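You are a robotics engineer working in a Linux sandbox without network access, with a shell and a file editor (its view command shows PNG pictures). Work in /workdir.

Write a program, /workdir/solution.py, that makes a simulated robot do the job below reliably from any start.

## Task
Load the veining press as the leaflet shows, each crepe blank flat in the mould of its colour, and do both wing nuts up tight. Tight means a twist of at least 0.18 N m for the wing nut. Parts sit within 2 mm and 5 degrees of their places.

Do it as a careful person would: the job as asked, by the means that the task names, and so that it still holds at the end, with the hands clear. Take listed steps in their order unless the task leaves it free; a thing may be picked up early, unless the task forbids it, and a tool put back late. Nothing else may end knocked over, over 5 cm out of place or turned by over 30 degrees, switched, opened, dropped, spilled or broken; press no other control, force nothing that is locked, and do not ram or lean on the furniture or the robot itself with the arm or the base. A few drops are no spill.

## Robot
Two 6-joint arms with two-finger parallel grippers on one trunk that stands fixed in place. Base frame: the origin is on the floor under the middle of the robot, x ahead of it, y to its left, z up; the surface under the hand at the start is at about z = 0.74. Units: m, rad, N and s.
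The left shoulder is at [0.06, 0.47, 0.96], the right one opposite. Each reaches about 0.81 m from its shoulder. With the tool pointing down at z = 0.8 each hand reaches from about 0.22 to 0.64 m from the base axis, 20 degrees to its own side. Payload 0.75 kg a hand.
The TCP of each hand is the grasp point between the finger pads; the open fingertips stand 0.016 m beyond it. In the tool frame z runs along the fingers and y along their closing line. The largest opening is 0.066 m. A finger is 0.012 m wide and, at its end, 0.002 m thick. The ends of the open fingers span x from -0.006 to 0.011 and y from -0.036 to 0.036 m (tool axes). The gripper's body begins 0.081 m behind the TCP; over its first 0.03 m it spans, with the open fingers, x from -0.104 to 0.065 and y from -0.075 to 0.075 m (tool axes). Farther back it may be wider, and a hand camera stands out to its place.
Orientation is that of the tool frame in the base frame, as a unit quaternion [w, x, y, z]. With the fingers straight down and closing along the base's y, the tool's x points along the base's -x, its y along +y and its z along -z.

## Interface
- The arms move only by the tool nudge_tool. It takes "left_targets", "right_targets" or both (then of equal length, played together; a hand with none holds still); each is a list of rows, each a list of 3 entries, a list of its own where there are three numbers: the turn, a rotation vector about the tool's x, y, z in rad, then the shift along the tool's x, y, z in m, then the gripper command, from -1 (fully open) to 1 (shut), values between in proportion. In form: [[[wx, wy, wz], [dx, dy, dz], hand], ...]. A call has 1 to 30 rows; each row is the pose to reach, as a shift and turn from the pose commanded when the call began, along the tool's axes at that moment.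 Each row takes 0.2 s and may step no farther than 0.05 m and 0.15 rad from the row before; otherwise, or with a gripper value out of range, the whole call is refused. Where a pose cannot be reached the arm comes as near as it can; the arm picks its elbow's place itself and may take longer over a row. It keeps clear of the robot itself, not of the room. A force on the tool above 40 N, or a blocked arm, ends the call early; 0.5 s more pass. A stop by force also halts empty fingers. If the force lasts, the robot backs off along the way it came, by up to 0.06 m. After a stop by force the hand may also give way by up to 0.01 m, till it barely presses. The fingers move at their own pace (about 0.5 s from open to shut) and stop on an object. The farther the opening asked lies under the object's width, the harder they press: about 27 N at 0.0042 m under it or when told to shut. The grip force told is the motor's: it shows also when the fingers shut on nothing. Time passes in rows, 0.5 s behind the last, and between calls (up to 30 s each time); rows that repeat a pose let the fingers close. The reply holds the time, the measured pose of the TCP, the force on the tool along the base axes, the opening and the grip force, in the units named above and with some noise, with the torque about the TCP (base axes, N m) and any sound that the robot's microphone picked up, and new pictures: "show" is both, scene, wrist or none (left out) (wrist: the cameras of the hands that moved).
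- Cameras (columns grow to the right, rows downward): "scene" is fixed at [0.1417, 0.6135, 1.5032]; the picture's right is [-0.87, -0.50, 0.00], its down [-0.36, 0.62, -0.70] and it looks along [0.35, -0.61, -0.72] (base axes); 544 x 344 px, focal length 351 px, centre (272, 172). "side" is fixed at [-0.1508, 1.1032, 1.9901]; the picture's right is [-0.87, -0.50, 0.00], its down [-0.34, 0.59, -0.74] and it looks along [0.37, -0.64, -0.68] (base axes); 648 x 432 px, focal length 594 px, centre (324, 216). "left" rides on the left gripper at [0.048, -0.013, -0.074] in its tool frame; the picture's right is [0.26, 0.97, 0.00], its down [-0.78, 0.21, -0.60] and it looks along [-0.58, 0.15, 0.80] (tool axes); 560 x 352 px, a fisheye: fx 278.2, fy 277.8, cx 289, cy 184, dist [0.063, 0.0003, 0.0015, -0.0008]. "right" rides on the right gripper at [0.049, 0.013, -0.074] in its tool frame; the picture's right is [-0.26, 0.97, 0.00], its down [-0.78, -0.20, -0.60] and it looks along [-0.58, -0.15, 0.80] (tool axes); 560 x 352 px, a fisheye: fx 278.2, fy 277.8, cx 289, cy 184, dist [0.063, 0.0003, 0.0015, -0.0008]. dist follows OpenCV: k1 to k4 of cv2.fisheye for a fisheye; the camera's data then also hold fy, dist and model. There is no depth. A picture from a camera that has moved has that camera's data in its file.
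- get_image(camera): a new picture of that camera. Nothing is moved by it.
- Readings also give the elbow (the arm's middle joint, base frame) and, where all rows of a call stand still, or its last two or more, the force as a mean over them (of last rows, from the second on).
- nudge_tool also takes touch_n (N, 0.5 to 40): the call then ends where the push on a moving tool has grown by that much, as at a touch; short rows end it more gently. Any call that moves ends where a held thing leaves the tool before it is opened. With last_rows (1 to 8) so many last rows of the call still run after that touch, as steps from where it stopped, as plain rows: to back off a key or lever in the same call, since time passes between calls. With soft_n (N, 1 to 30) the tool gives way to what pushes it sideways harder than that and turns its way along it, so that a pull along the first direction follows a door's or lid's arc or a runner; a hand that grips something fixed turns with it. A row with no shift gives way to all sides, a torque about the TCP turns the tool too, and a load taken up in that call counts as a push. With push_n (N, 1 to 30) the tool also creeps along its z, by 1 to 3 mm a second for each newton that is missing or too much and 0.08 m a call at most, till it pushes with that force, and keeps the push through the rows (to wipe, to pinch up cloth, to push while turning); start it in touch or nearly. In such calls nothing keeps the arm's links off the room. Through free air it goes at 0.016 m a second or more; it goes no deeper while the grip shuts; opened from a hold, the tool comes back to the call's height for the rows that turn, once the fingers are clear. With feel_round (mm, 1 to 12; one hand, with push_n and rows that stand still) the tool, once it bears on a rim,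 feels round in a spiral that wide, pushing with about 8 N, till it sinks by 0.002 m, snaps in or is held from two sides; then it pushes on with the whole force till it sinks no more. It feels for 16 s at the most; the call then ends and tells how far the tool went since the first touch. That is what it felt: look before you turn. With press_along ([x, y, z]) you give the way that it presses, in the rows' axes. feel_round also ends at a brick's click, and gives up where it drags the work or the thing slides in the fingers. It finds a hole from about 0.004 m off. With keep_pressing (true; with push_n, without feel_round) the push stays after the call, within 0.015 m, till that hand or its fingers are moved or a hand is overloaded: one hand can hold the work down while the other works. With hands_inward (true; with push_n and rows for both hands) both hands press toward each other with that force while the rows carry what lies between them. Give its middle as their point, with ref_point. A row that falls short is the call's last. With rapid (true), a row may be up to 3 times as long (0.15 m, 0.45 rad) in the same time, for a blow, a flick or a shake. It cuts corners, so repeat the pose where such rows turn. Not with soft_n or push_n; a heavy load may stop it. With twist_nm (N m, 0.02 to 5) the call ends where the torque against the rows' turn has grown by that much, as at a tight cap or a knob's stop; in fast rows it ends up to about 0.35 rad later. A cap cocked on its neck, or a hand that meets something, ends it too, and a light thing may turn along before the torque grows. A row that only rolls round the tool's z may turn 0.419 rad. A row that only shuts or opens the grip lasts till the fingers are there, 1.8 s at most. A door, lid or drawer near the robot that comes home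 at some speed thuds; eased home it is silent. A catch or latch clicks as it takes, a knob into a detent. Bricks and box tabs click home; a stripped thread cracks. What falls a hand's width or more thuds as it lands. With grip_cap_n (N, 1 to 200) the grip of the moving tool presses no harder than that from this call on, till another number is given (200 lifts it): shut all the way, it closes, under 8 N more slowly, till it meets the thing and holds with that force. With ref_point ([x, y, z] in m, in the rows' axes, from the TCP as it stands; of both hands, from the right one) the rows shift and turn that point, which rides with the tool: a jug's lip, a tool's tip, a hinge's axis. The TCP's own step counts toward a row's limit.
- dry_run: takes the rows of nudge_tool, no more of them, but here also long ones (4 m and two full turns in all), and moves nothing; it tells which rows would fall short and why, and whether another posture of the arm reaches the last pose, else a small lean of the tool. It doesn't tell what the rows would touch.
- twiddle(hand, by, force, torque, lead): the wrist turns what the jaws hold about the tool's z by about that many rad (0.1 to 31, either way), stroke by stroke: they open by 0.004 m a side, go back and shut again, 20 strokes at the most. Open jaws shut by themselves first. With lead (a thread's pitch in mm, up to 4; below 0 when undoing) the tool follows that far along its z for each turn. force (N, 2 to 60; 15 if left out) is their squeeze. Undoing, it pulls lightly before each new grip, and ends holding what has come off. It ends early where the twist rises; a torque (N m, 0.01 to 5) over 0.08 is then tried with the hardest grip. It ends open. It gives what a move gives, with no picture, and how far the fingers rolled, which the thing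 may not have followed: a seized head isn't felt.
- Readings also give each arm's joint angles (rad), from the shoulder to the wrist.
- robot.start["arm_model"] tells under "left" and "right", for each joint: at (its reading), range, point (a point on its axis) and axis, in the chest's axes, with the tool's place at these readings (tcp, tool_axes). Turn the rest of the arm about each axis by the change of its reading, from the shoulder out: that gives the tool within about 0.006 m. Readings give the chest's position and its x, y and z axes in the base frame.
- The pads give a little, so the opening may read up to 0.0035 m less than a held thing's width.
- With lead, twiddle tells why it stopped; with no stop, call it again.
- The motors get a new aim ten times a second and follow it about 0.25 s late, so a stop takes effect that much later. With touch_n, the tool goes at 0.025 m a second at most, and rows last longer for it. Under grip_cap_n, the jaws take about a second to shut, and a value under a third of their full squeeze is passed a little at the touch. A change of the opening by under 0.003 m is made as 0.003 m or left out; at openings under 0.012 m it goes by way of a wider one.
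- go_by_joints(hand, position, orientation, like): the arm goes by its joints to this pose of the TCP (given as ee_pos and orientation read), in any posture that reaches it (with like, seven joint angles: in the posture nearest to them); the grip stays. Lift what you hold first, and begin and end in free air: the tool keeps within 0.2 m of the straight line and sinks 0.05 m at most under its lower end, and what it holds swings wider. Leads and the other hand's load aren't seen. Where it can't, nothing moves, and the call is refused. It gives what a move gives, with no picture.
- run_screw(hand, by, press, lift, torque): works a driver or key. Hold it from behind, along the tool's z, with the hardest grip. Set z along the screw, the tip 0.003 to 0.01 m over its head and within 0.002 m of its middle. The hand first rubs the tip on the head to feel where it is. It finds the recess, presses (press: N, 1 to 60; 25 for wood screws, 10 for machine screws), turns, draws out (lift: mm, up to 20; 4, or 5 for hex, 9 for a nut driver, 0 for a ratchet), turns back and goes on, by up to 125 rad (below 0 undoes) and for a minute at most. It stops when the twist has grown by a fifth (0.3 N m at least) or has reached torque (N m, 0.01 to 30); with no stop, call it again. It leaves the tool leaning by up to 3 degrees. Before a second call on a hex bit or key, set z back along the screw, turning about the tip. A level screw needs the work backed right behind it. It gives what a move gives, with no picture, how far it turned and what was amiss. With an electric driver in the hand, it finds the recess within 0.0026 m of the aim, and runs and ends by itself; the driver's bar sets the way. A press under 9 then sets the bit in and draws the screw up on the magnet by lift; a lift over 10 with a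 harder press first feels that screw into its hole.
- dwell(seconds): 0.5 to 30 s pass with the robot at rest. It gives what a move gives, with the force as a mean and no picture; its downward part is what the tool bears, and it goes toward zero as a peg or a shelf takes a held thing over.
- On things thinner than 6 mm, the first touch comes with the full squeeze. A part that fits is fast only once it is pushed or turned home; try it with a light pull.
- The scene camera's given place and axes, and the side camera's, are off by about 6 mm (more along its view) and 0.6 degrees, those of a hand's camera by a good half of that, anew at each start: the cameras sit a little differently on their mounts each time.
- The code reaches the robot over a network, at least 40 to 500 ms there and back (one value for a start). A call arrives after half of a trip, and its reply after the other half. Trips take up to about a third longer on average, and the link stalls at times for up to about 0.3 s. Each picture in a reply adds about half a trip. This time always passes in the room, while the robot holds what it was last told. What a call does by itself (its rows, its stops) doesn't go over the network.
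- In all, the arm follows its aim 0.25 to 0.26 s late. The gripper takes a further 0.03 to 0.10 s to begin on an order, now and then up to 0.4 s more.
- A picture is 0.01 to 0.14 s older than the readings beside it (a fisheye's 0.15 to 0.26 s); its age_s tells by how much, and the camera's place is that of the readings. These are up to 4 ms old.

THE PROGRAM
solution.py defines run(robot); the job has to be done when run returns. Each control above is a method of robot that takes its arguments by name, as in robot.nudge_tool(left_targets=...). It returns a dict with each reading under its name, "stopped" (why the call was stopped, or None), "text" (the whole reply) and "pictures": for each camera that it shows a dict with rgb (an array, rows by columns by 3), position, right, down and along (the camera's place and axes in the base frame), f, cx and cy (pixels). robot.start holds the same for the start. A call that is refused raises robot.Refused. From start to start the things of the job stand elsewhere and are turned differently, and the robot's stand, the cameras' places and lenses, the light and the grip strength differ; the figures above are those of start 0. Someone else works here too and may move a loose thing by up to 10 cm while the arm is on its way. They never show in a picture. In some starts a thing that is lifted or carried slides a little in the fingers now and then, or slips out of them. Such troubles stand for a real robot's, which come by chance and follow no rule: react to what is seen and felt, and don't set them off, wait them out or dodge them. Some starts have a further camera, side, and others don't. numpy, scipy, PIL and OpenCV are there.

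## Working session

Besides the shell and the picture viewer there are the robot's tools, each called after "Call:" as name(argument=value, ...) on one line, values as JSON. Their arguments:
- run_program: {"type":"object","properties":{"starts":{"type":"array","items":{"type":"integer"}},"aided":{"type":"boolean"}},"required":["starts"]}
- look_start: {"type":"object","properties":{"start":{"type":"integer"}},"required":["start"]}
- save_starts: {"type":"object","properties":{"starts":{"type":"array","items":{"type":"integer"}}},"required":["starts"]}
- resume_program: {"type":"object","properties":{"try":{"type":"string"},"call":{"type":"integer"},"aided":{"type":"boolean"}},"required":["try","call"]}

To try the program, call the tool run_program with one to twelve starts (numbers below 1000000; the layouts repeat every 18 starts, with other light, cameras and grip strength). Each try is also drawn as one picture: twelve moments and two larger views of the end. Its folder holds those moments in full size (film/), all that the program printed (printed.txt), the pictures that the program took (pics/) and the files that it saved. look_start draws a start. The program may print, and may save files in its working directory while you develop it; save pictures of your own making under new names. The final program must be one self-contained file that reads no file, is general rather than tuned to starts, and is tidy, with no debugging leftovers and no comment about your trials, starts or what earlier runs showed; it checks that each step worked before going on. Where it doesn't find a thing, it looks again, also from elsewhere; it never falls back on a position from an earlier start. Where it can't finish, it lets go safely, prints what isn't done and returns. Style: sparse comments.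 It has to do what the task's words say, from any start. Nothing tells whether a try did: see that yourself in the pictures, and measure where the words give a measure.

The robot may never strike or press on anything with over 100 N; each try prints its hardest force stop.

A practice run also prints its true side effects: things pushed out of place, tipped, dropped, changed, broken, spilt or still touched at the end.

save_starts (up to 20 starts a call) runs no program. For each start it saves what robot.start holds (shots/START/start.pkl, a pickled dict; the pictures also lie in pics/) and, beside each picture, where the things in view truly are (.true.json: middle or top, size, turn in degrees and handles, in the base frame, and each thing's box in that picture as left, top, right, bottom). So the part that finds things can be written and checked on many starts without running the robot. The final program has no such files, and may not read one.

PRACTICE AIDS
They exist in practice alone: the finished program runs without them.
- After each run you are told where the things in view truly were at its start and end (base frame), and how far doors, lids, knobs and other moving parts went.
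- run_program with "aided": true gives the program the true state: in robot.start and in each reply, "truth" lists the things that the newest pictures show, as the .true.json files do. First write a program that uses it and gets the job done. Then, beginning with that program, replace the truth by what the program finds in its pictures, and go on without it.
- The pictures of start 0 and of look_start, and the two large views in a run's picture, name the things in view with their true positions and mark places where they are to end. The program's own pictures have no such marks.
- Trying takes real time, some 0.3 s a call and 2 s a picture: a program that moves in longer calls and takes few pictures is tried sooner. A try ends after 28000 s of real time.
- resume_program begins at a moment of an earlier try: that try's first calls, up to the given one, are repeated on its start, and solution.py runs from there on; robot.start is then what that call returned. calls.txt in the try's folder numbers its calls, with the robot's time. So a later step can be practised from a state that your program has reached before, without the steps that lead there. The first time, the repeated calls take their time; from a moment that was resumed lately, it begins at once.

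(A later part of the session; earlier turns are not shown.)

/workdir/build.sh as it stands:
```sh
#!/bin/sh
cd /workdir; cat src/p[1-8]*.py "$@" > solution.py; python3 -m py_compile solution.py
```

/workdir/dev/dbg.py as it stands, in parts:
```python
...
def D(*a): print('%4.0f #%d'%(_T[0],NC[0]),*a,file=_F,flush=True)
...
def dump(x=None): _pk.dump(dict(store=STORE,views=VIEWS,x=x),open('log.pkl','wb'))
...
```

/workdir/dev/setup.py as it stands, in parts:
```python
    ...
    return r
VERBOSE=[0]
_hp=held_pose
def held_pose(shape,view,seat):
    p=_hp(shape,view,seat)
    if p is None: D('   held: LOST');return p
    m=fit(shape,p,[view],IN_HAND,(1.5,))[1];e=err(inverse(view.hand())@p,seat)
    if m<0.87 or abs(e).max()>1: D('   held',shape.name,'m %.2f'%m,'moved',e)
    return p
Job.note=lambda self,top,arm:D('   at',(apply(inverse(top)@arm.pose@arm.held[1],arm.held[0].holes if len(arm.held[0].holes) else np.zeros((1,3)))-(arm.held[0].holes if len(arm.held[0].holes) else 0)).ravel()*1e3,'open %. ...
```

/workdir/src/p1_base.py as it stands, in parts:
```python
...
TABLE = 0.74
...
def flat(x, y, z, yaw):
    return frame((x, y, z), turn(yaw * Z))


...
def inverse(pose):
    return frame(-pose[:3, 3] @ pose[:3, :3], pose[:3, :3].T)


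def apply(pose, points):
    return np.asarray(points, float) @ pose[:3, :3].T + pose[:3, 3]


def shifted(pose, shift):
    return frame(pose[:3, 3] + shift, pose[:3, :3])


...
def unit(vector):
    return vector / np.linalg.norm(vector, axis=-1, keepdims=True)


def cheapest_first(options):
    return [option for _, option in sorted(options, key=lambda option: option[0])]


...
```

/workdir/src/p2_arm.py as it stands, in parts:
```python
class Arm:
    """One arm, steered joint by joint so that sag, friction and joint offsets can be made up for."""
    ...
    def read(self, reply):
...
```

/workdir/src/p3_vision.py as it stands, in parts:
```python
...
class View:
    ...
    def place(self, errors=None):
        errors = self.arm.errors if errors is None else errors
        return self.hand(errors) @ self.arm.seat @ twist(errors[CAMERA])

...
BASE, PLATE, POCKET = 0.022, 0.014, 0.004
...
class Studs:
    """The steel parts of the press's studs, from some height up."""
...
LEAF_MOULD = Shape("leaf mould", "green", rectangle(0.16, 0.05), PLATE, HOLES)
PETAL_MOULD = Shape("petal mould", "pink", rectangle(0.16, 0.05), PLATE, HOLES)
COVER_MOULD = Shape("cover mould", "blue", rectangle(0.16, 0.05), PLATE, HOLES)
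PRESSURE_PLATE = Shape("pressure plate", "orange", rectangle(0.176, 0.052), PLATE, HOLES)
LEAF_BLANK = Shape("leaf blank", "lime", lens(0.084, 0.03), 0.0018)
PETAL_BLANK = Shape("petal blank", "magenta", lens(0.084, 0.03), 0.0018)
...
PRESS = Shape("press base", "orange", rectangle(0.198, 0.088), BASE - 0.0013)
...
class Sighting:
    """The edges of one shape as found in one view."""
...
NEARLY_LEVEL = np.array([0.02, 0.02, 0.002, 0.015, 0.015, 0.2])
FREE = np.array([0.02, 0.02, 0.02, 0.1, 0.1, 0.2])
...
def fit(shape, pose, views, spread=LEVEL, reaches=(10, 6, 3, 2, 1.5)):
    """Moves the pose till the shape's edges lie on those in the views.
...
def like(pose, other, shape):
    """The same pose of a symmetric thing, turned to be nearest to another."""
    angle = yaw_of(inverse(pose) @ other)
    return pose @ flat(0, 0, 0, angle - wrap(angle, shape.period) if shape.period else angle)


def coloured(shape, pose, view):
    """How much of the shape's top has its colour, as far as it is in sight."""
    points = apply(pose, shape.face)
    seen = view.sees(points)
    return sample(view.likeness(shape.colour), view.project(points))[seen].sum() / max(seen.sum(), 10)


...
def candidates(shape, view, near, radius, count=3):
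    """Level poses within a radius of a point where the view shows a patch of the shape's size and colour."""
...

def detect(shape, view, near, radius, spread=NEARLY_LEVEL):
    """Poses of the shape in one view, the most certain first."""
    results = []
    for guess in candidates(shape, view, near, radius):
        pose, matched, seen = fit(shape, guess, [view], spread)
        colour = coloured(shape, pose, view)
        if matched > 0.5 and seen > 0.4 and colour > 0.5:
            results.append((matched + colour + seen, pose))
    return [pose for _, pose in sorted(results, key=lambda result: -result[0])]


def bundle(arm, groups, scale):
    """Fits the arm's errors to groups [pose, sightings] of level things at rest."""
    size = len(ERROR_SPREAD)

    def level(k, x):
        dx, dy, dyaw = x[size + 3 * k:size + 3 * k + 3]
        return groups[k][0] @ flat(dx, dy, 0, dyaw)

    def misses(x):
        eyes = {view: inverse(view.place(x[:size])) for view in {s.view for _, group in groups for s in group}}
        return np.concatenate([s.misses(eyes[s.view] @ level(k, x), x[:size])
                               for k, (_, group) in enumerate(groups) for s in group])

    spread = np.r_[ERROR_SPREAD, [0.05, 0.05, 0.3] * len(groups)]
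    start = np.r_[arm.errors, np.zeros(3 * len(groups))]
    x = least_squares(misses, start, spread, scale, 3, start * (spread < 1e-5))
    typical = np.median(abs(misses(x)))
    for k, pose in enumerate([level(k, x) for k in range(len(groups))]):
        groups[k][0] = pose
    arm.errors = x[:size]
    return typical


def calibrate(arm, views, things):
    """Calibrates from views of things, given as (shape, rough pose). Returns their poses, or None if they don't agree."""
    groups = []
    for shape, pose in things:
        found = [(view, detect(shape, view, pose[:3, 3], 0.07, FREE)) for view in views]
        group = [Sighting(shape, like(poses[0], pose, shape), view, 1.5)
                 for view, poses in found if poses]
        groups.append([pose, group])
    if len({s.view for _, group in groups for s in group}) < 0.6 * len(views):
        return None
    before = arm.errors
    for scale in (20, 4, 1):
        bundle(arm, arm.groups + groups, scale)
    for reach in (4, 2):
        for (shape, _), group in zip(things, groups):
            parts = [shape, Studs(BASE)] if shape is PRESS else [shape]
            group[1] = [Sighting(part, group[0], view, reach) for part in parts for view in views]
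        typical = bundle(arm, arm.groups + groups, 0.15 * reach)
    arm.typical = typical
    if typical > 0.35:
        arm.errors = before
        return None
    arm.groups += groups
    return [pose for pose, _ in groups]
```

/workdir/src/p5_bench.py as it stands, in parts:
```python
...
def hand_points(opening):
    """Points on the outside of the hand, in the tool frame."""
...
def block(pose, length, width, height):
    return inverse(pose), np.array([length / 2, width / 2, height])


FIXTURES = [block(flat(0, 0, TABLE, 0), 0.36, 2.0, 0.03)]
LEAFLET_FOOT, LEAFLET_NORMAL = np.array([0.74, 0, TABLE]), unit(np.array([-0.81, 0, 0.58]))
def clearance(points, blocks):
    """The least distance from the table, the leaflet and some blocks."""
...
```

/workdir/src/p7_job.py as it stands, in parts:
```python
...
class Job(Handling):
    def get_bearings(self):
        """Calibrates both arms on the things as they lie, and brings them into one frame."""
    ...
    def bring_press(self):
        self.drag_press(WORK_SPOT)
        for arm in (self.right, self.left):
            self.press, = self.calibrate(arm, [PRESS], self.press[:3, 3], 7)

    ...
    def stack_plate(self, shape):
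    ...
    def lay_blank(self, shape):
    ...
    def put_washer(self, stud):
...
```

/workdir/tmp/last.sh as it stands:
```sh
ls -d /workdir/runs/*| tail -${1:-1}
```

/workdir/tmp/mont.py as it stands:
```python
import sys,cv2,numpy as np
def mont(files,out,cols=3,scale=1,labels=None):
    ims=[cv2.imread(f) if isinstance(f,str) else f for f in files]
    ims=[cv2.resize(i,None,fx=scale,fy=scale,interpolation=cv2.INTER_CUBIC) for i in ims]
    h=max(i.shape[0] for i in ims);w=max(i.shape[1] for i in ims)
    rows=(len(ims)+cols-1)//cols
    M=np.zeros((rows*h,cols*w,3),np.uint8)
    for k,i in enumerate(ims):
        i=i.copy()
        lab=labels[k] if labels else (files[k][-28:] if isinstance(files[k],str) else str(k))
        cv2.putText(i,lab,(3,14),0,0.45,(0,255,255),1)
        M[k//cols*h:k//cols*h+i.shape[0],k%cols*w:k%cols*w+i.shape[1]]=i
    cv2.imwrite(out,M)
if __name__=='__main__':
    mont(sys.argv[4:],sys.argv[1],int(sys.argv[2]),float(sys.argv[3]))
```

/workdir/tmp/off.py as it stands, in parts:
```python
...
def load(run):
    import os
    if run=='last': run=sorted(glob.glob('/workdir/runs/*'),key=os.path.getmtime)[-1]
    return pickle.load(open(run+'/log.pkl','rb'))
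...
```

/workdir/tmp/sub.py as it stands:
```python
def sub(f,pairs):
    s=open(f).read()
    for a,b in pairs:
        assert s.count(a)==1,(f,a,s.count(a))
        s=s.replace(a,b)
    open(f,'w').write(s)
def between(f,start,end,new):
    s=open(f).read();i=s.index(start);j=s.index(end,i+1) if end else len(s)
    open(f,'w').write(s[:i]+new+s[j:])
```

```bash
cd /workdir && cat > tmp/t10.py <<'E'
exec(open('/workdir/tmp/off.py').read());exec(open('/workdir/src/p5_bench.py').read())
L=load('runs/020_start1');H=hand_points(0.066)
S=[(apply(P,H),'body' in t,P,side) for side,P,q,t in L['store'] if 'joint 6' not in t];print(sum(s[1] for s in S),len(S))
for x0 in (0.14,0.16,0.18,0.2):
  for z0 in(0.03,0.06,0.09,0.12):
    b=[block(flat(0,0,TABLE,0),2*x0,2,z0)]+[block(flat(0.06,y,TABLE,0),0.16,0.16,0.28) for y in(.47,-.47)]
    c=np.array([clearance(p,b) if p[:,2].min()>0.76 else 1 for p,*_ in S]);f=np.array([s[1] for s in S])
    print(x0,z0,'max clear of fails %.3f'%c[f&(c<1)].max(),'ok rejected',(c[~f]<0.01).sum())
for p,f,P,side in S:
    if f: print(side[0],P[:3,3],'lowest with x<.2: %.3f'%p[p[:,0]<0.2,2].min(),end=' | ')
print();print(np.sort([p[p[:,0]<0.16,2].min() for p,f,*_ in S if not f and (p[:,0]<0.16).any()])[:15])
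E
python3 tmp/t10.py
```

```text
22 358
0.14 0.03 max clear of fails 0.068 ok rejected 22
0.14 0.06 max clear of fails 0.043 ok rejected 22
0.14 0.09 max clear of fails 0.031 ok rejected 26
0.14 0.12 max clear of fails 0.023 ok rejected 34
0.16 0.03 max clear of fails 0.066 ok rejected 22
0.16 0.06 max clear of fails 0.036 ok rejected 22
0.16 0.09 max clear of fails 0.013 ok rejected 27
0.16 0.12 max clear of fails 0.004 ok rejected 37
0.18 0.03 max clear of fails 0.066 ok rejected 22
0.18 0.06 max clear of fails 0.036 ok rejected 22
0.18 0.09 max clear of fails 0.006 ok rejected 28
0.18 0.12 max clear of fails -0.010 ok rejected 40
0.2 0.03 max clear of fails 0.066 ok rejected 22
0.2 0.06 max clear of fails 0.036 ok rejected 24
0.2 0.09 max clear of fails 0.006 ok rejected 33
0.2 0.12 max clear of fails -0.022 ok rejected 50
l [0.21 0.07 0.81] lowest with x<.2: 0.787 | l [0.18 0.41 0.91] lowest with x<.2: 0.882 | l [0.12 0.04 0.82] lowest with x<.2: 0.801 | l [0.17 0.05 0.82] lowest with x<.2: 0.800 | l [0.15 0.18 0.86] lowest with x<.2: 0.831 | l [0.12 0.11 0.85] lowest with x<.2: 0.827 | l [0.15 0.23 0.8 ] lowest with x<.2: 0.782 | l [0.2  0.41 0.81] lowest with x<.2: 0.784 | l [0.17 0.3  0.8 ] lowest with x<.2: 0.781 | l [0.14 0.05 0.85] lowest with x<.2: 0.815 | l [ 0.13 -0.03  0.82] lowest with x<.2: 0.795 | l [0.13 0.23 0.8 ] lowest with x<.2: 0.786 | l [0.22 0.11 0.81] lowest with x<.2: 0.787 | r [ 0.13 -0.44  0.89] lowest with x<.2: 0.867 | r [ 0.19 -0.23  0.83] lowest with x<.2: 0.811 | r [0.15 0.03 0.83] lowest with x<.2: 0.804 | r [ 0.18 -0.03  0.85] lowest with x<.2: 0.821 | r [ 0.13 -0.41  0.94] lowest with x<.2: 0.912 | r [ 0.13 -0.38  0.89] lowest with x<.2: 0.860 | r [ 0.17 -0.32  0.85] lowest with x<.2: 0.828 | r [ 0.17 -0.14  0.85] lowest with x<.2: 0.836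 | r [0.15 0.12 0.81] lowest with x<.2: 0.792 | 
[0.82 0.84 0.84 0.84 0.84 0.84 0.85 0.85 0.85 0.86 0.86 0.86 0.86 0.86 0.86]
```

```bash
cd /workdir && python3 - <<'E'
exec(open('/workdir/tmp/sub.py').read())
sub('src/p5_bench.py',[('FIXTURES = [block(flat(0, 0, TABLE, 0), 0.36, 2.0, 0.03)]','FIXTURES = [block(flat(0, 0, TABLE, 0), 0.37, 2.0, 0.105)] + [block(flat(0.06, y, TABLE, 0), 0.2, 0.2, 0.3) for y in (0.47, -0.47)]'),
])
between('src/p3_vision.py','def detect(','def bundle(','''def detect(shape, view, near, radius, spread=NEARLY_LEVEL):
    """Poses of the shape in one view, the most certain first."""
    results = []
    for guess in candidates(shape, view, near, radius):
        away = unit((guess[:3, 3] - view.place()[:3, 3]) * [1, 1, 0])
        best = (0.5, None)
        for shift in (0 * away, away, -away, guess[:3, 0], -guess[:3, 0], guess[:3, 1], -guess[:3, 1]):
            pose, matched, seen = fit(shape, shifted(guess, 0.5 * max(shape.height, 0.004) * shift), [view], spread, (8, 5, 3, 2, 1.5))
            if matched > best[0] and seen > 0.4 and coloured(shape, pose, view) > 0.5:
                best = matched, pose
            if best[0] > 0.85:
                break
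        if best[1] is not None:
            results.append((-best[0] - coloured(shape, best[1], view), best[1]))
    return cheapest_first(results)


''')
between('src/p3_vision.py','def calibrate(',None,'''def calibrate(arm, views, things):
    """Calibrates from views of things, given as (shape, rough pose). Returns their poses, or None if they don't agree."""
    groups = []
    for shape, pose in things:
        found = [(view, detect(shape, view, pose[:3, 3], 0.07, NEARLY_LEVEL if arm.groups else FREE)) for view in views]
        group = [Sighting(shape, like(poses[0], pose, shape), view, 1.5) for view, poses in found if poses]
        groups.append([pose, group])
    if len({s.view for _, group in groups for s in group}) < 0.5 * len(views):
        return None
    before = arm.errors, [pose for pose, _ in arm.groups]
    for scale in (20, 4, 1):
        bundle(arm, arm.groups + groups, scale)
    for reach in (4, 2):
        for (shape, _), group in zip(things, groups):
            parts = [shape, Studs(BASE)] if shape is PRESS else [shape]
            group[1] = [Sighting(part, group[0], view, reach) for part in parts for view in views]
        bundle(arm, arm.groups + groups, 0.15 * reach)
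    misses = np.concatenate([s.misses(inverse(s.view.place()) @ pose) for pose, group in groups for s in group])
    arm.typical = np.mean(abs(misses) < 0.8) * len(misses) / sum(s.seen for _, group in groups for s in group)
    if (abs(misses) < 0.8).sum() < 0.6 * sum(s.seen for _, group in groups for s in group):
        arm.errors = before[0]
        for group, pose in zip(arm.groups, before[1]):
            group[0] = pose
        return None
    arm.groups += groups
    return [pose for pose, _ in groups]


''')
sub('src/p3_vision.py',[('    typical = np.median(abs(misses(x)))\n',''),('    arm.errors = x[:size]\n    return typical\n','    arm.errors = x[:size]\n')])
sub('dev/setup.py',[('VERBOSE=[0]\n','''VERBOSE=[0]
_cb=calibrate
def calibrate(arm,views,things):
    r=_cb(arm,views,things)
    if r is None: D('   calibrate FAILED',getattr(arm,'typical',None))
    return r
def save(J,name):
    import copy
    S={k:v for k,v in J.__dict__.items() if k not in('left','right','parked','loose','top','random')}
    S['loose']={k.name:v for k,v in J.loose.items()};S['top']=J.top and J.top.name;S['parked']=[a.side for a in J.parked]
    for a in(J.left,J.right): S[a.side]={k:v for k,v in a.__dict__.items() if k not in('robot','groups','view','reply','held')}
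    _pk.dump(S,open(name+'.pkl','wb'));D('SAVED',name,'at call',NC[0])
def restore(robot,S):
    J=Job.__new__(Job);J.__dict__.update(S);J.random=np.random.default_rng(1)
    by={s.name:s for s in globals().values() if isinstance(s,Shape)}
    J.loose={by[k]:v for k,v in S['loose'].items() if k in by};J.top=by.get(S['top'])
    for side in('left','right'):
        a=Arm.__new__(Arm);a.__dict__.update(S[side]);a.robot=robot;a.groups=[];a.view=a.held=None;a.reply=robot.start;setattr(J,side,a)
    J.parked={getattr(J,s) for s in S['parked']}
    return J
''')])
E
cat > dev/e12.py <<'E'
@guarded
def run(robot):
    J=Job(robot)
    J.get_bearings();J.bring_press();save(J,'s0')
    J.stack_plate(LEAF_MOULD);J.lay_blank(LEAF_BLANK);J.stack_plate(PETAL_MOULD);J.lay_blank(PETAL_BLANK)
    J.stack_plate(COVER_MOULD);J.stack_plate(PRESSURE_PLATE);save(J,'s1');J.put_washer(0);J.put_washer(1);save(J,'s2')
E
./build.sh dev/dbg.py dev/setup.py dev/e12.py
```

```text
(no output)
```

Call:
run_program(starts=[1])

```text
start 1: the program ran to its end; ended at 492 s after 215 calls; force stops 0; side effects: none; picture: runs/021_start1/film.png
truly, at the start (base frame, m): veining press base middle [0.534, 0.103, 0.788], turned -11.0 degrees; leaf mould middle [0.564, 0.377, 0.773], turned -86.0 degrees; wired leaf blank middle [0.682, -0.205, 0.767], turned -90.0 degrees; petal mould middle [0.412, 0.366, 0.773], turned -86.0 degrees; wired petal blank middle [0.617, -0.205, 0.767], turned -90.0 degrees; cover mould middle [0.64, 0.383, 0.773], turned -86.0 degrees; pressure plate middle [0.488, 0.371, 0.773], turned -86.0 degrees; thick washer middle [0.481, -0.145, 0.767], turned -90.0 degrees; thick washer middle [0.482, -0.265, 0.767], turned -90.0 degrees; wing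 nut middle [0.532, -0.089, 0.75], turned 25.0 degrees; wing nut middle [0.51, -0.302, 0.766], turned -11.0 degrees; blank board middle [0.582, -0.205, 0.755], turned -90.0 degrees; blue linen napkin middle [0.527, -0.51, 0.76], its own corners [[0.515, -0.512, 0.741], [0.455, -0.566, 0.741], [0.544, -0.542, 0.787], [0.643, -0.487, 0.741]], 16% lying open
truly, at the end (base frame, m): veining press base middle [0.327, 0.006, 0.788], turned 2.0 degrees; leaf mould middle [0.327, 0.007, 0.769], turned -178.0 degrees; wired leaf blank middle [0.695, -0.171, 0.766], turned -109.0 degrees; petal mould middle [0.412, 0.366, 0.773], turned -86.0 degrees; wired petal blank middle [0.617, -0.205, 0.767], turned -90.0 degrees; cover mould middle [0.64, 0.383, 0.773], turned -86.0 degrees; pressure plate middle [0.488, 0.371, 0.773], turned -86.0 degrees; thick washer middle [0.482, -0.145, 0.767], turned -90.0 degrees; thick washer middle [0.482, -0.265, 0.767], turned -90.0 degrees; wing nut middle [0.532, -0.089, 0.75], turned 25.0 degrees; wing nut middle [0.513, -0.303, 0.766], turned -11.0 degrees; blank board middle [0.582, -0.205, 0.755], turned -90.0 degrees; mould board middle [0.526, 0.374, 0.753], turned -86.0 degrees; veining press leaflet middle [0.845, 0.066, 0.873], turned -91.0 degrees; blue linen napkin middle [0.527, -0.51, 0.76], its own corners [[0.515, -0.512, 0.741], [0.455, -0.566, 0.741], [0.544, -0.542, 0.787], [0.643, -0.487, 0.741]], 16% lying open; yellow t-shirt middle [0.568, 0.668, 0.775], its own corners (two of the hem, then the upper outer ends) [[0.628, 0.693, 0.741], [0.577, 0.646, 0.741], [0.464, 0.68, 0.742], [0.544, 0.708, 0.741]], the middle of its top edge [0.552, 0.689, 0.817], 17% lying open
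```

```bash
cd /workdir && cat $(sh tmp/last.sh)/dbg.txt | cut -c1-170
```

```text
  64 #33 calibrate right ['(583.1 -202.8 740.0 yaw 90.5 tilt 0.0)'] typ 0.97 [  0.01  -2.51   2.9   14.44 -14.18  47.54] [-0.04  1.53 -0.17]
 107 #50 calibrate right ['(534.2 104.5 740.0 yaw 169.0 tilt 0.0)'] typ 0.87 [  0.02  -3.68   2.68  14.49 -13.78  47.56] [-0.07  0.07  0.34]
 176 #81 calibrate left ['(408.4 361.4 766.0 yaw 93.9 tilt 0.0)', '(560.1 371.7 766.0 yaw 93.8 tilt 0.0)', '(636.1 376.8 766.0 yaw 93.9 tilt 0.0)'] typ 0.97 [ -0.     0.3
 225 #101 calibrate left ['(528.5 97.6 740.0 yaw 168.2 tilt 0.0)'] typ 0.82 [ -0.    -0.62   0.1  -29.18  12.66  23.65] [ 0.91 -2.69 -0.01]
 242 #107 measure left pressure plate -> (490.2 373.7 766.1 yaw 93.8 tilt 0.0)
 242 #107 find left pressure plate -> (490.2 373.7 766.1 yaw 93.8 tilt 0.0)
 263 #111    fit studs 2 (534.4 104.5 740.0 yaw 168.2 tilt 0.0) m 0.88 s 1.00 moved [ 0.21  0.02  0.   -0.   -0.   -0.74]
 280 #119 drag_press  -> None
 324 #139 calibrate right ['(328.1 7.2 740.0 yaw 2.7 tilt 0.0)'] typ 0.88 [  0.01  -4.87   3.65  14.29 -14.2   47.86] [ 0.87 -0.36  2.15]
 375 #161 calibrate left ['(326.4 9.4 740.0 yaw 2.0 tilt 0.0)'] typ 0.83 [  0.01  -3.76   0.58 -29.04  13.49  25.38] [ 0.44 -2.56  1.74]
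 375 #161 SAVED s0 at call 161
 390 #165 measure left leaf mould -> (566.1 378.6 766.0 yaw 93.9 tilt 0.3)
 390 #165 choose_seat left leaf mould -> pos [ 1.6   0.   12.92] toolz [-0.1  0.  -1. ] tooly [0. 1. 0.]
 409 #177    held leaf mould m 0.94 moved [ 1.88 -0.32 -0.32  1.09  0.13 -0.02]
 409 #177 pick left leaf mould -> None
 421 #181    fit studs 2 (326.5 9.6 740.0 yaw 1.8 tilt 0.0) m 0.92 s 0.86 moved [ 0.06  0.18  0.   -0.   -0.   -0.16]
 433 #188    at [ 0.31 -0.05 -7.48  0.31  0.42 -7.89] open 49.3
 449 #196 measure left leaf mould -> (325.7 9.9 761.9 yaw 1.6 tilt 0.4)
 468 #202 measure right leaf blank -> (683.5 -201.9 766.5 yaw -89.3 tilt 1.6)
 468 #202 choose_seat right leaf blank -> pos [ 7.93 -4.33 11.21] toolz [-0.5   0.27 -0.83] tooly [0.48 0.88 0.  ]
 491 #214   STOP right stopped in row 3 (right hand): the held thing left the tool; the commanded pose is now the measured one ['stopped in row 3 (right hand): the held t
 492 #215    held: LOST
 492 #215 pick right leaf blank TROUBLE the leaf blank is not in the fingers as it was
 492 #215 Traceback (most recent call last):
  File "solution.py", line 1308, in run
    try: f(robot)
         ~^^^^^^^
  File "solution.py", line 1355, in run
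    J.stack_plate(LEAF_MOULD);J.lay_blank(LEAF_BLANK);J.stack_plate(PETAL_MOULD);J.lay_blank(PETAL_BLANK)
                              ~~~~~~~~~~~^^^^^^^^^^^^
  File "solution.py", line 1254, in lay_blank
    place = self.fetch(arm, shape, blank_seats(), 0.042, 5, [flat(0, 0, self.stack - POCKET, yaw) for yaw in (0, np.pi)])
  File "solution.py", line 1237, in fetch
    self.pick(arm, shape, pose, seat, opening, force)
    ~~~~~~~~~^^^^^^^^^^^^^^^^^^^^^^^^^^^^^^^^^^^^^^^^
  File "solution.py", line 1301, in g
    try: r=f(self,*a,**k)
           ~^^^^^^^^^^^^^
  File "solution.py", line 1140, in pick
    self.snap(arm)
    ~~~~~~~~~^^^^^
  File "solution.py", line 949, in snap
    raise Trouble(f"the {shape.name} is not in the fingers as it was")
<run_path>.Trouble: the leaf blank is not in the fingers as it was

 492 #215 cpu 43
```

```bash
cd /workdir && ls && ls src dev tmp runs | head -100 && cat build.sh && wc -l src/*.py && cat src/p1_base.py src/p2_arm.py
```

```text
__pycache__
build.sh
dev
pics
runs
shots
solution.py
src
start0
tmp
dev:
dbg.py
e1.py
e10.py
e11.py
e12.py
e13.py
e14.py
e15.py
e2.py
e3.py
e4.py
e5.py
e6.py
e7.py
e8.py
e9.py
kin.py
lib0.py
setup.py
vis0.py

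runs:
002_start1
003_start0
004_start0
005_start0
006_start0
006_start5
006_start8
007_start0
008_start0
009_start1
009_start12
009_start15
009_start16
009_start4
009_start9
010_start12
011_start15
011_start16
011_start4
011_start9
012_start15
013_start15
014_start12
015_start0
016_start0
017_start3
018_start0
019_start1
020_start1
021_start1

src:
p1_base.py
p2_arm.py
p3_vision.py
p4_nut.py
p5_bench.py
p6_handling.py
p7_job.py

tmp:
cal.pkl
cal1.py
cal2.py
cal3.py
col.py
gam.py
geo.py
geo2.py
lag.py
last.sh
m1.png
m2.png
mont.py
off.py
sub.py
t1.py
t10.py
t11.py
t12.py
t2.py
t3.py
t4.py
t5.py
t6.py
t7.py
t8.py
t9.py
#!/bin/sh
cd /workdir; cat src/p[1-8]*.py "$@" > solution.py; python3 -m py_compile solution.py
  166 src/p1_base.py
  166 src/p2_arm.py
  386 src/p3_vision.py
  101 src/p4_nut.py
  200 src/p5_bench.py
  153 src/p6_handling.py
  107 src/p7_job.py
 1279 total
"""Loads the veining press in the leaflet's order and does both wing nuts up tight."""
import itertools

import cv2
import numpy as np
from scipy.spatial.transform import Rotation

TABLE = 0.74
BOARD_TOP = TABLE + 0.018
X, Y, Z = np.eye(3)


class Trouble(Exception):
    """A step did not work."""


# ---------------------------------------------------------------- geometry

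def turn(vector):
    vector = np.asarray(vector, float)
    angle = np.sqrt(vector @ vector)
    if angle < 1e-12:
        return np.eye(3)
    x, y, z = vector / angle
    k = np.array([[0, -z, y], [z, 0, -x], [-y, x, 0]])
    return np.eye(3) + np.sin(angle) * k + (1 - np.cos(angle)) * k @ k


def rotvec(matrix):
    return Rotation.from_matrix(matrix[:3, :3]).as_rotvec()


def frame(position=(0, 0, 0), axes=np.eye(3)):
    pose = np.eye(4)
    pose[:3, :3], pose[:3, 3] = axes, position
    return pose


def flat(x, y, z, yaw):
    return frame((x, y, z), turn(yaw * Z))


def twist(vector):
    return frame(vector[:3], turn(vector[3:6]))


def inverse(pose):
    return frame(-pose[:3, 3] @ pose[:3, :3], pose[:3, :3].T)


def apply(pose, points):
    return np.asarray(points, float) @ pose[:3, :3].T + pose[:3, 3]


def shifted(pose, shift):
    return frame(pose[:3, 3] + shift, pose[:3, :3])


def turned(pose, vector, about):
    """The pose after a turn about a point, both given in the base frame."""
    r = turn(vector)
    return frame(about + r @ (pose[:3, 3] - about), r @ pose[:3, :3])


def blend(start, end, part):
    axes = start[:3, :3] @ turn(part * rotvec(inverse(start) @ end))
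    return frame(start[:3, 3] + part * (end[:3, 3] - start[:3, 3]), axes)


def apart(a, b):
    """Distance and angle between two poses."""
    return np.linalg.norm(a[:3, 3] - b[:3, 3]), np.linalg.norm(rotvec(inverse(a) @ b))


def yaw_of(pose):
    return np.arctan2(pose[1, 0], pose[0, 0])


def tilt_of(pose):
    return np.arccos(np.clip(pose[2, 2], -1, 1))


def heading(angle):
    return np.array([np.cos(angle), np.sin(angle), 0])


def unit(vector):
    return vector / np.linalg.norm(vector, axis=-1, keepdims=True)


def cheapest_first(options):
    return [option for _, option in sorted(options, key=lambda option: option[0])]


def wrap(angle, period=2 * np.pi):
    return (angle + period / 2) % period - period / 2


def pointing(yaw, pitch=0.0, slope=0.0):
    """Axes of a tool that points down with its camera looking along yaw.

    Pitch swings the fingertips forward about the closing line, slope swings them to the left.
    """
    return turn(yaw * Z) @ turn(slope * X) @ turn(-pitch * Y) @ np.diag([-1.0, 1, -1])


# ---------------------------------------------------------------- arm model

UPPER_ARM, FOREARM, HAND, KINK = 0.30585, 0.3, 0.19974, 0.19595
FINGERTIP, WIDEST, STRETCH = 0.016, 0.066, 0.597
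LOWEST = np.array([-2.9, -1.7, 0.46, -2.9, 0.12, -2.98])
HIGHEST = np.array([2.9, 1.205, 2.9, 2.9, 2.13, 2.98])
SAG = np.array([0, 2.9, 2.2, 3.0, 3.0, 0]) * 1e-3
FRICTION = np.array([5.5, 1.5, 3.0, 4.5, 5.0, 6.0]) * 1e-3
FRICTION_PER_LOAD = np.array([0, 1.5, 1.2, 1.5, 1.5, 0]) * 1e-3
JOG_SCATTER = np.array([1.2, 1.5, 1.8, 1.2, 1.2, 1.2]) * 1e-3

# What is calibrated: joint zeros, the camera's seat, its lens, and the arm's mount.
JOINTS, CAMERA, LENS, MOUNT = slice(0, 6), slice(6, 12), slice(12, 15), slice(15, 21)
ERROR_SPREAD = np.r_[0.002, 0.02, 0.02, 0.04, 0.04, 0.06, [0.004] * 3, [0.007] * 3,
                     2.5, 2.5, 0.005, 1e-6, 1e-6, 0.003, 0.01, 0.01, 1e-6]


def chain(shoulder, q):
    """Points on the joints' axes, the axes, and the pose of the TCP."""
    waist = turn(q[0] * Z)
    elbow = shoulder + UPPER_ARM * (waist @ turn((q[1] + KINK) * Y))[:, 2]
    forearm = waist @ turn((q[1] + q[2]) * Y)
    wrist = elbow + FOREARM * forearm[:, 2]
    rolled = forearm @ turn(q[3] * Z)
    tool = rolled @ turn(q[4] * Y) @ turn(q[5] * Z)
    points = np.array([shoulder, shoulder, elbow, wrist, wrist, wrist])
    axes = np.array([Z, waist[:, 1], waist[:, 1], forearm[:, 2], rolled[:, 1], tool[:, 2]])
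    return points, axes, frame(wrist + HAND * tool[:, 2], tool)


def forward(shoulder, q):
    return chain(shoulder, q)[2]


def jacobian(shoulder, q, point):
    points, axes, _ = chain(shoulder, q)
    return np.vstack([np.cross(axes, point - points).T, axes.T])


def solve_joints(shoulder, pose):
    wrist = pose[:3, 3] - HAND * pose[:3, 2] - shoulder
    cosine = (wrist @ wrist - UPPER_ARM ** 2 - FOREARM ** 2) / (2 * UPPER_ARM * FOREARM)
    bend = np.arccos(np.clip(cosine, -1, 1))
    waist = np.arctan2(wrist[1], wrist[0])
    lift = (np.arctan2(np.hypot(wrist[0], wrist[1]), wrist[2]) - KINK
            - np.arctan2(FOREARM * np.sin(bend), UPPER_ARM + FOREARM * np.cos(bend)))
    m = (turn(waist * Z) @ turn((lift + bend + KINK) * Y)).T @ pose[:3, :3]
    return np.array([waist, lift, bend + KINK, np.arctan2(m[1, 2], m[0, 2]),
                     np.arccos(np.clip(m[2, 2], -1, 1)), np.arctan2(m[2, 1], -m[2, 0])])


def gravity_load(shoulder, q):
    points, axes, tool = chain(shoulder, q)
    hand = points[3] + 0.09 * tool[:3, 2] - 0.015 * tool[:3, 0]
    load = np.zeros(6)
    for centre, mass, joints in ((points[1:3].mean(0), 0.8, 2), (points[2:4].mean(0), 0.7, 3), (hand, 0.9, 6)):
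        load[:joints] += (axes * np.cross(centre - points, -9.81 * mass * Z)).sum(1)[:joints]
    return load


class Arm:
    """One arm, steered joint by joint so that sag, friction and joint offsets can be made up for."""

    def __init__(self, robot, side):
        self.robot, self.side = robot, side
        self.sign = 1 if side == "left" else -1
        self.shoulder = np.array([0.06, 0.47 * self.sign, 0.96])
        self.joint_signs = np.array([-1, 1, 1, -1, 1, -1]) if side == "left" else np.ones(6)
        self.errors = np.zeros(len(ERROR_SPREAD))
        self.groups = []
        self.table_tones = None
        self.trim = np.zeros(6)
        self.width = WIDEST
        self.read(robot.start)
        self.goal, self.aim = self.q.copy(), self.q.copy()
        self.seat = inverse(self.pose) @ camera_of(robot.start["pictures"][side])
        self.view = None
        self.held = None

    def read(self, reply):
        self.reply = reply
        w, x, y, z = reply[self.side + "_orientation"]
        told = frame(reply[self.side + "_ee_pos"], Rotation.from_quat([x, y, z, w]).as_matrix())
        q = np.delete(reply[self.side + "_joint angles"], 2) * self.joint_signs
        pose = forward(self.shoulder, q)
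        weights = np.repeat([1 / 0.00006, 1 / 0.0006], 3)
        miss = np.r_[told[:3, 3] - pose[:3, 3], rotvec(told @ inverse(pose))] * weights
        j = jacobian(self.shoulder, q, pose[:3, 3]) * weights[:, None]
        self.q = q + np.linalg.solve(j.T @ j + np.eye(6) / 0.0004 ** 2, j.T @ miss)
        self.opening = reply[self.side + "_opening"]

    def mount(self, errors):
        foot = np.r_[self.shoulder[:2], TABLE]
        return frame(foot) @ twist(errors[MOUNT]) @ frame(-foot)

    def placed(self, q, errors=None):
        """Where the tool truly is at these readings."""
        errors = self.errors if errors is None else errors
        return self.mount(errors) @ forward(self.shoulder, q + errors[JOINTS])

    @property
    def pose(self):
        return self.placed(self.q)

    @property
    def target(self):
        return self.placed(self.goal)

    def joints(self, pose):
        return solve_joints(self.shoulder, inverse(self.mount(self.errors)) @ pose) - self.errors[JOINTS]

    def reaches(self, pose, margin=0.0):
        q = self.joints(pose)
        return all(np.all((LOWEST + margin < v) & (v < HIGHEST - margin)) for v in (q, q + self.errors[JOINTS]))

    def resting(self, q):
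        """The aim that holds the joints here with no load on their friction."""
        return q - SAG * gravity_load(self.shoulder, q) - self.trim

    def drag(self, q):
        return FRICTION + FRICTION_PER_LOAD * abs(gravity_load(self.shoulder, q))

    def send(self, aims, **options):
        """Plays joint aims as rows. Returns False if the robot ended a call early."""
        steps = []
        for aim in aims:
            last = steps[-1] if steps else self.aim
            distance, angle = apart(forward(self.shoulder, last), forward(self.shoulder, aim))
            count = int(max(distance / 0.044, angle / 0.135)) + 1
            steps += [last + (aim - last) * (k + 1) / count for k in range(count)]
        for first in range(0, len(steps), 30):
            part = steps[first:first + 30]
            origin = inverse(forward(self.shoulder, self.aim))
            moves = [origin @ forward(self.shoulder, aim) for aim in part]
            if not self.call([(rotvec(m), m[:3, 3]) for m in moves], part[-1], **options):
                return False
        return True

    def call(self, moves, aim, **options):
        grip = float(np.clip(1 - 2 * self.width / WIDEST, -1, 1))
        rows = [[[float(v) for v in spin], [float(v) for v in shift], grip] for spin, shift in moves]
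        self.read(self.robot.nudge_tool(**{self.side + "_targets": rows}, **options))
        self.aim = aim
        if self.reply["stopped"] or "out of reach" in self.reply["text"]:
            self.goal, self.aim = self.q.copy(), self.resting(self.q)
            return False
        return True

    def follow(self, path, ease=True, **options):
        """Runs through joint readings, each aim set ahead against the friction, and eases off at the end."""
        aims = []
        for q in path:
            aims.append(self.resting(q) + self.drag(q) * np.clip((q - self.goal) / 3e-4, -1, 1))
            self.goal = q
        return self.send(aims + [self.resting(self.goal)] * ease, **options)

    def between(self, start, end):
        """Joint readings along a straight line."""
        distance, angle = apart(start, end)
        count = int(max(distance / 0.01, angle / 0.05)) + 1
        return [self.joints(blend(start, end, (k + 1) / count)) for k in range(count)]

    def run_through(self, path, step=0.04, **options):
        """Follows a path at so much a row, starting and ending gently."""
        path = np.array([self.goal] + list(path))
        poses = [forward(self.shoulder, q) for q in path]
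        lengths = np.cumsum([0] + [max(d, a * 0.32) + 1e-7 for d, a in map(apart, poses, poses[1:])])
        for count in range(1, 400):
            speeds = np.minimum(step, np.minimum(0.012 * np.arange(1, count + 1), 0.003 * np.arange(count, 0, -1) ** 1.6))
            if speeds.sum() >= lengths[-1]:
                break
        marks = np.cumsum(speeds) * lengths[-1] / speeds.sum()
        return self.follow(np.array([np.interp(marks, lengths, joint) for joint in path.T]).T, **options)

    def line(self, pose, step=0.04, **options):
        return self.run_through(self.between(self.target, pose), step, **options)

    def settle(self, pose, within=0.001, points=((0, 0, FINGERTIP),), tries=8, height=0.5):
        """Jogs the joints, the wrist's rather than the others, till some points of the tool are at their places."""
        gain, last, weights = np.array([1, 1.25, 1, 1, 1, 1]), np.zeros(6), np.array([1, 1, height])
        for _ in range(tries):
            now = apply(self.pose, points)
            off, askew = (apply(pose, points) - now) * weights, rotvec(pose @ inverse(self.pose))
            if np.linalg.norm(off, axis=1).max() < within and np.linalg.norm(askew) < 0.02:
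                break
            slopes = [jacobian(self.shoulder, self.q, point) for point in now]
            rows = np.vstack([j[:3] * weights[:, None] for j in slopes] + [0.03 * slopes[0][3:]])
            wanted, options = np.r_[off.ravel(), 0.03 * askew], []
            for chosen in itertools.product((0, 1), repeat=6):
                step = np.linalg.solve((rows * chosen).T @ (rows * chosen) + 1e-5 * np.eye(6), (rows * chosen).T @ wanted)
                options.append((np.sum((rows @ step - wanted) ** 2) + np.sum((rows * chosen * JOG_SCATTER) ** 2), step))
            step = cheapest_first(options)[0]
            way = np.sign(step)
            gain, last = gain + 0.15 * (way * last > 0) - 0.1 * (way * last < 0), way
            goal = self.q + step
            if not self.send([self.resting(goal) + gain * way * self.drag(goal), self.resting(goal)]):
                break
            self.trim += 0.1 * abs(way) * np.clip(self.q - goal, -0.005, 0.005)
        self.goal = self.q.copy()

    def grip(self, width, force=200):
        self.width, self.view = width, None
        return self.send([self.aim] * 2, grip_cap_n=force)

    def look(self):
        """A picture taken while the arm stood still."""
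        for _ in range(4):
            before = self.pose
            self.send([self.aim], show="wrist")
            distance, angle = apart(before, self.pose)
            if distance < 0.0004 and angle < 0.0015:
                break
        self.view = View(self.reply["pictures"][self.side], self)
        return self.view

    def resync(self):
        """Makes the robot's commanded pose known again. Only for free air."""
        aim = self.resting(self.q)
        pose = forward(self.shoulder, aim)
        x, y, z, w = Rotation.from_matrix(pose[:3, :3]).as_quat()
        like = np.insert(aim * self.joint_signs, 2, 0)
        self.read(self.robot.go_by_joints(hand=self.side, position=pose[:3, 3].tolist(),
                                          orientation=[float(v) for v in (w, x, y, z)], like=like.tolist()))
        self.goal, self.aim = self.q.copy(), aim
```

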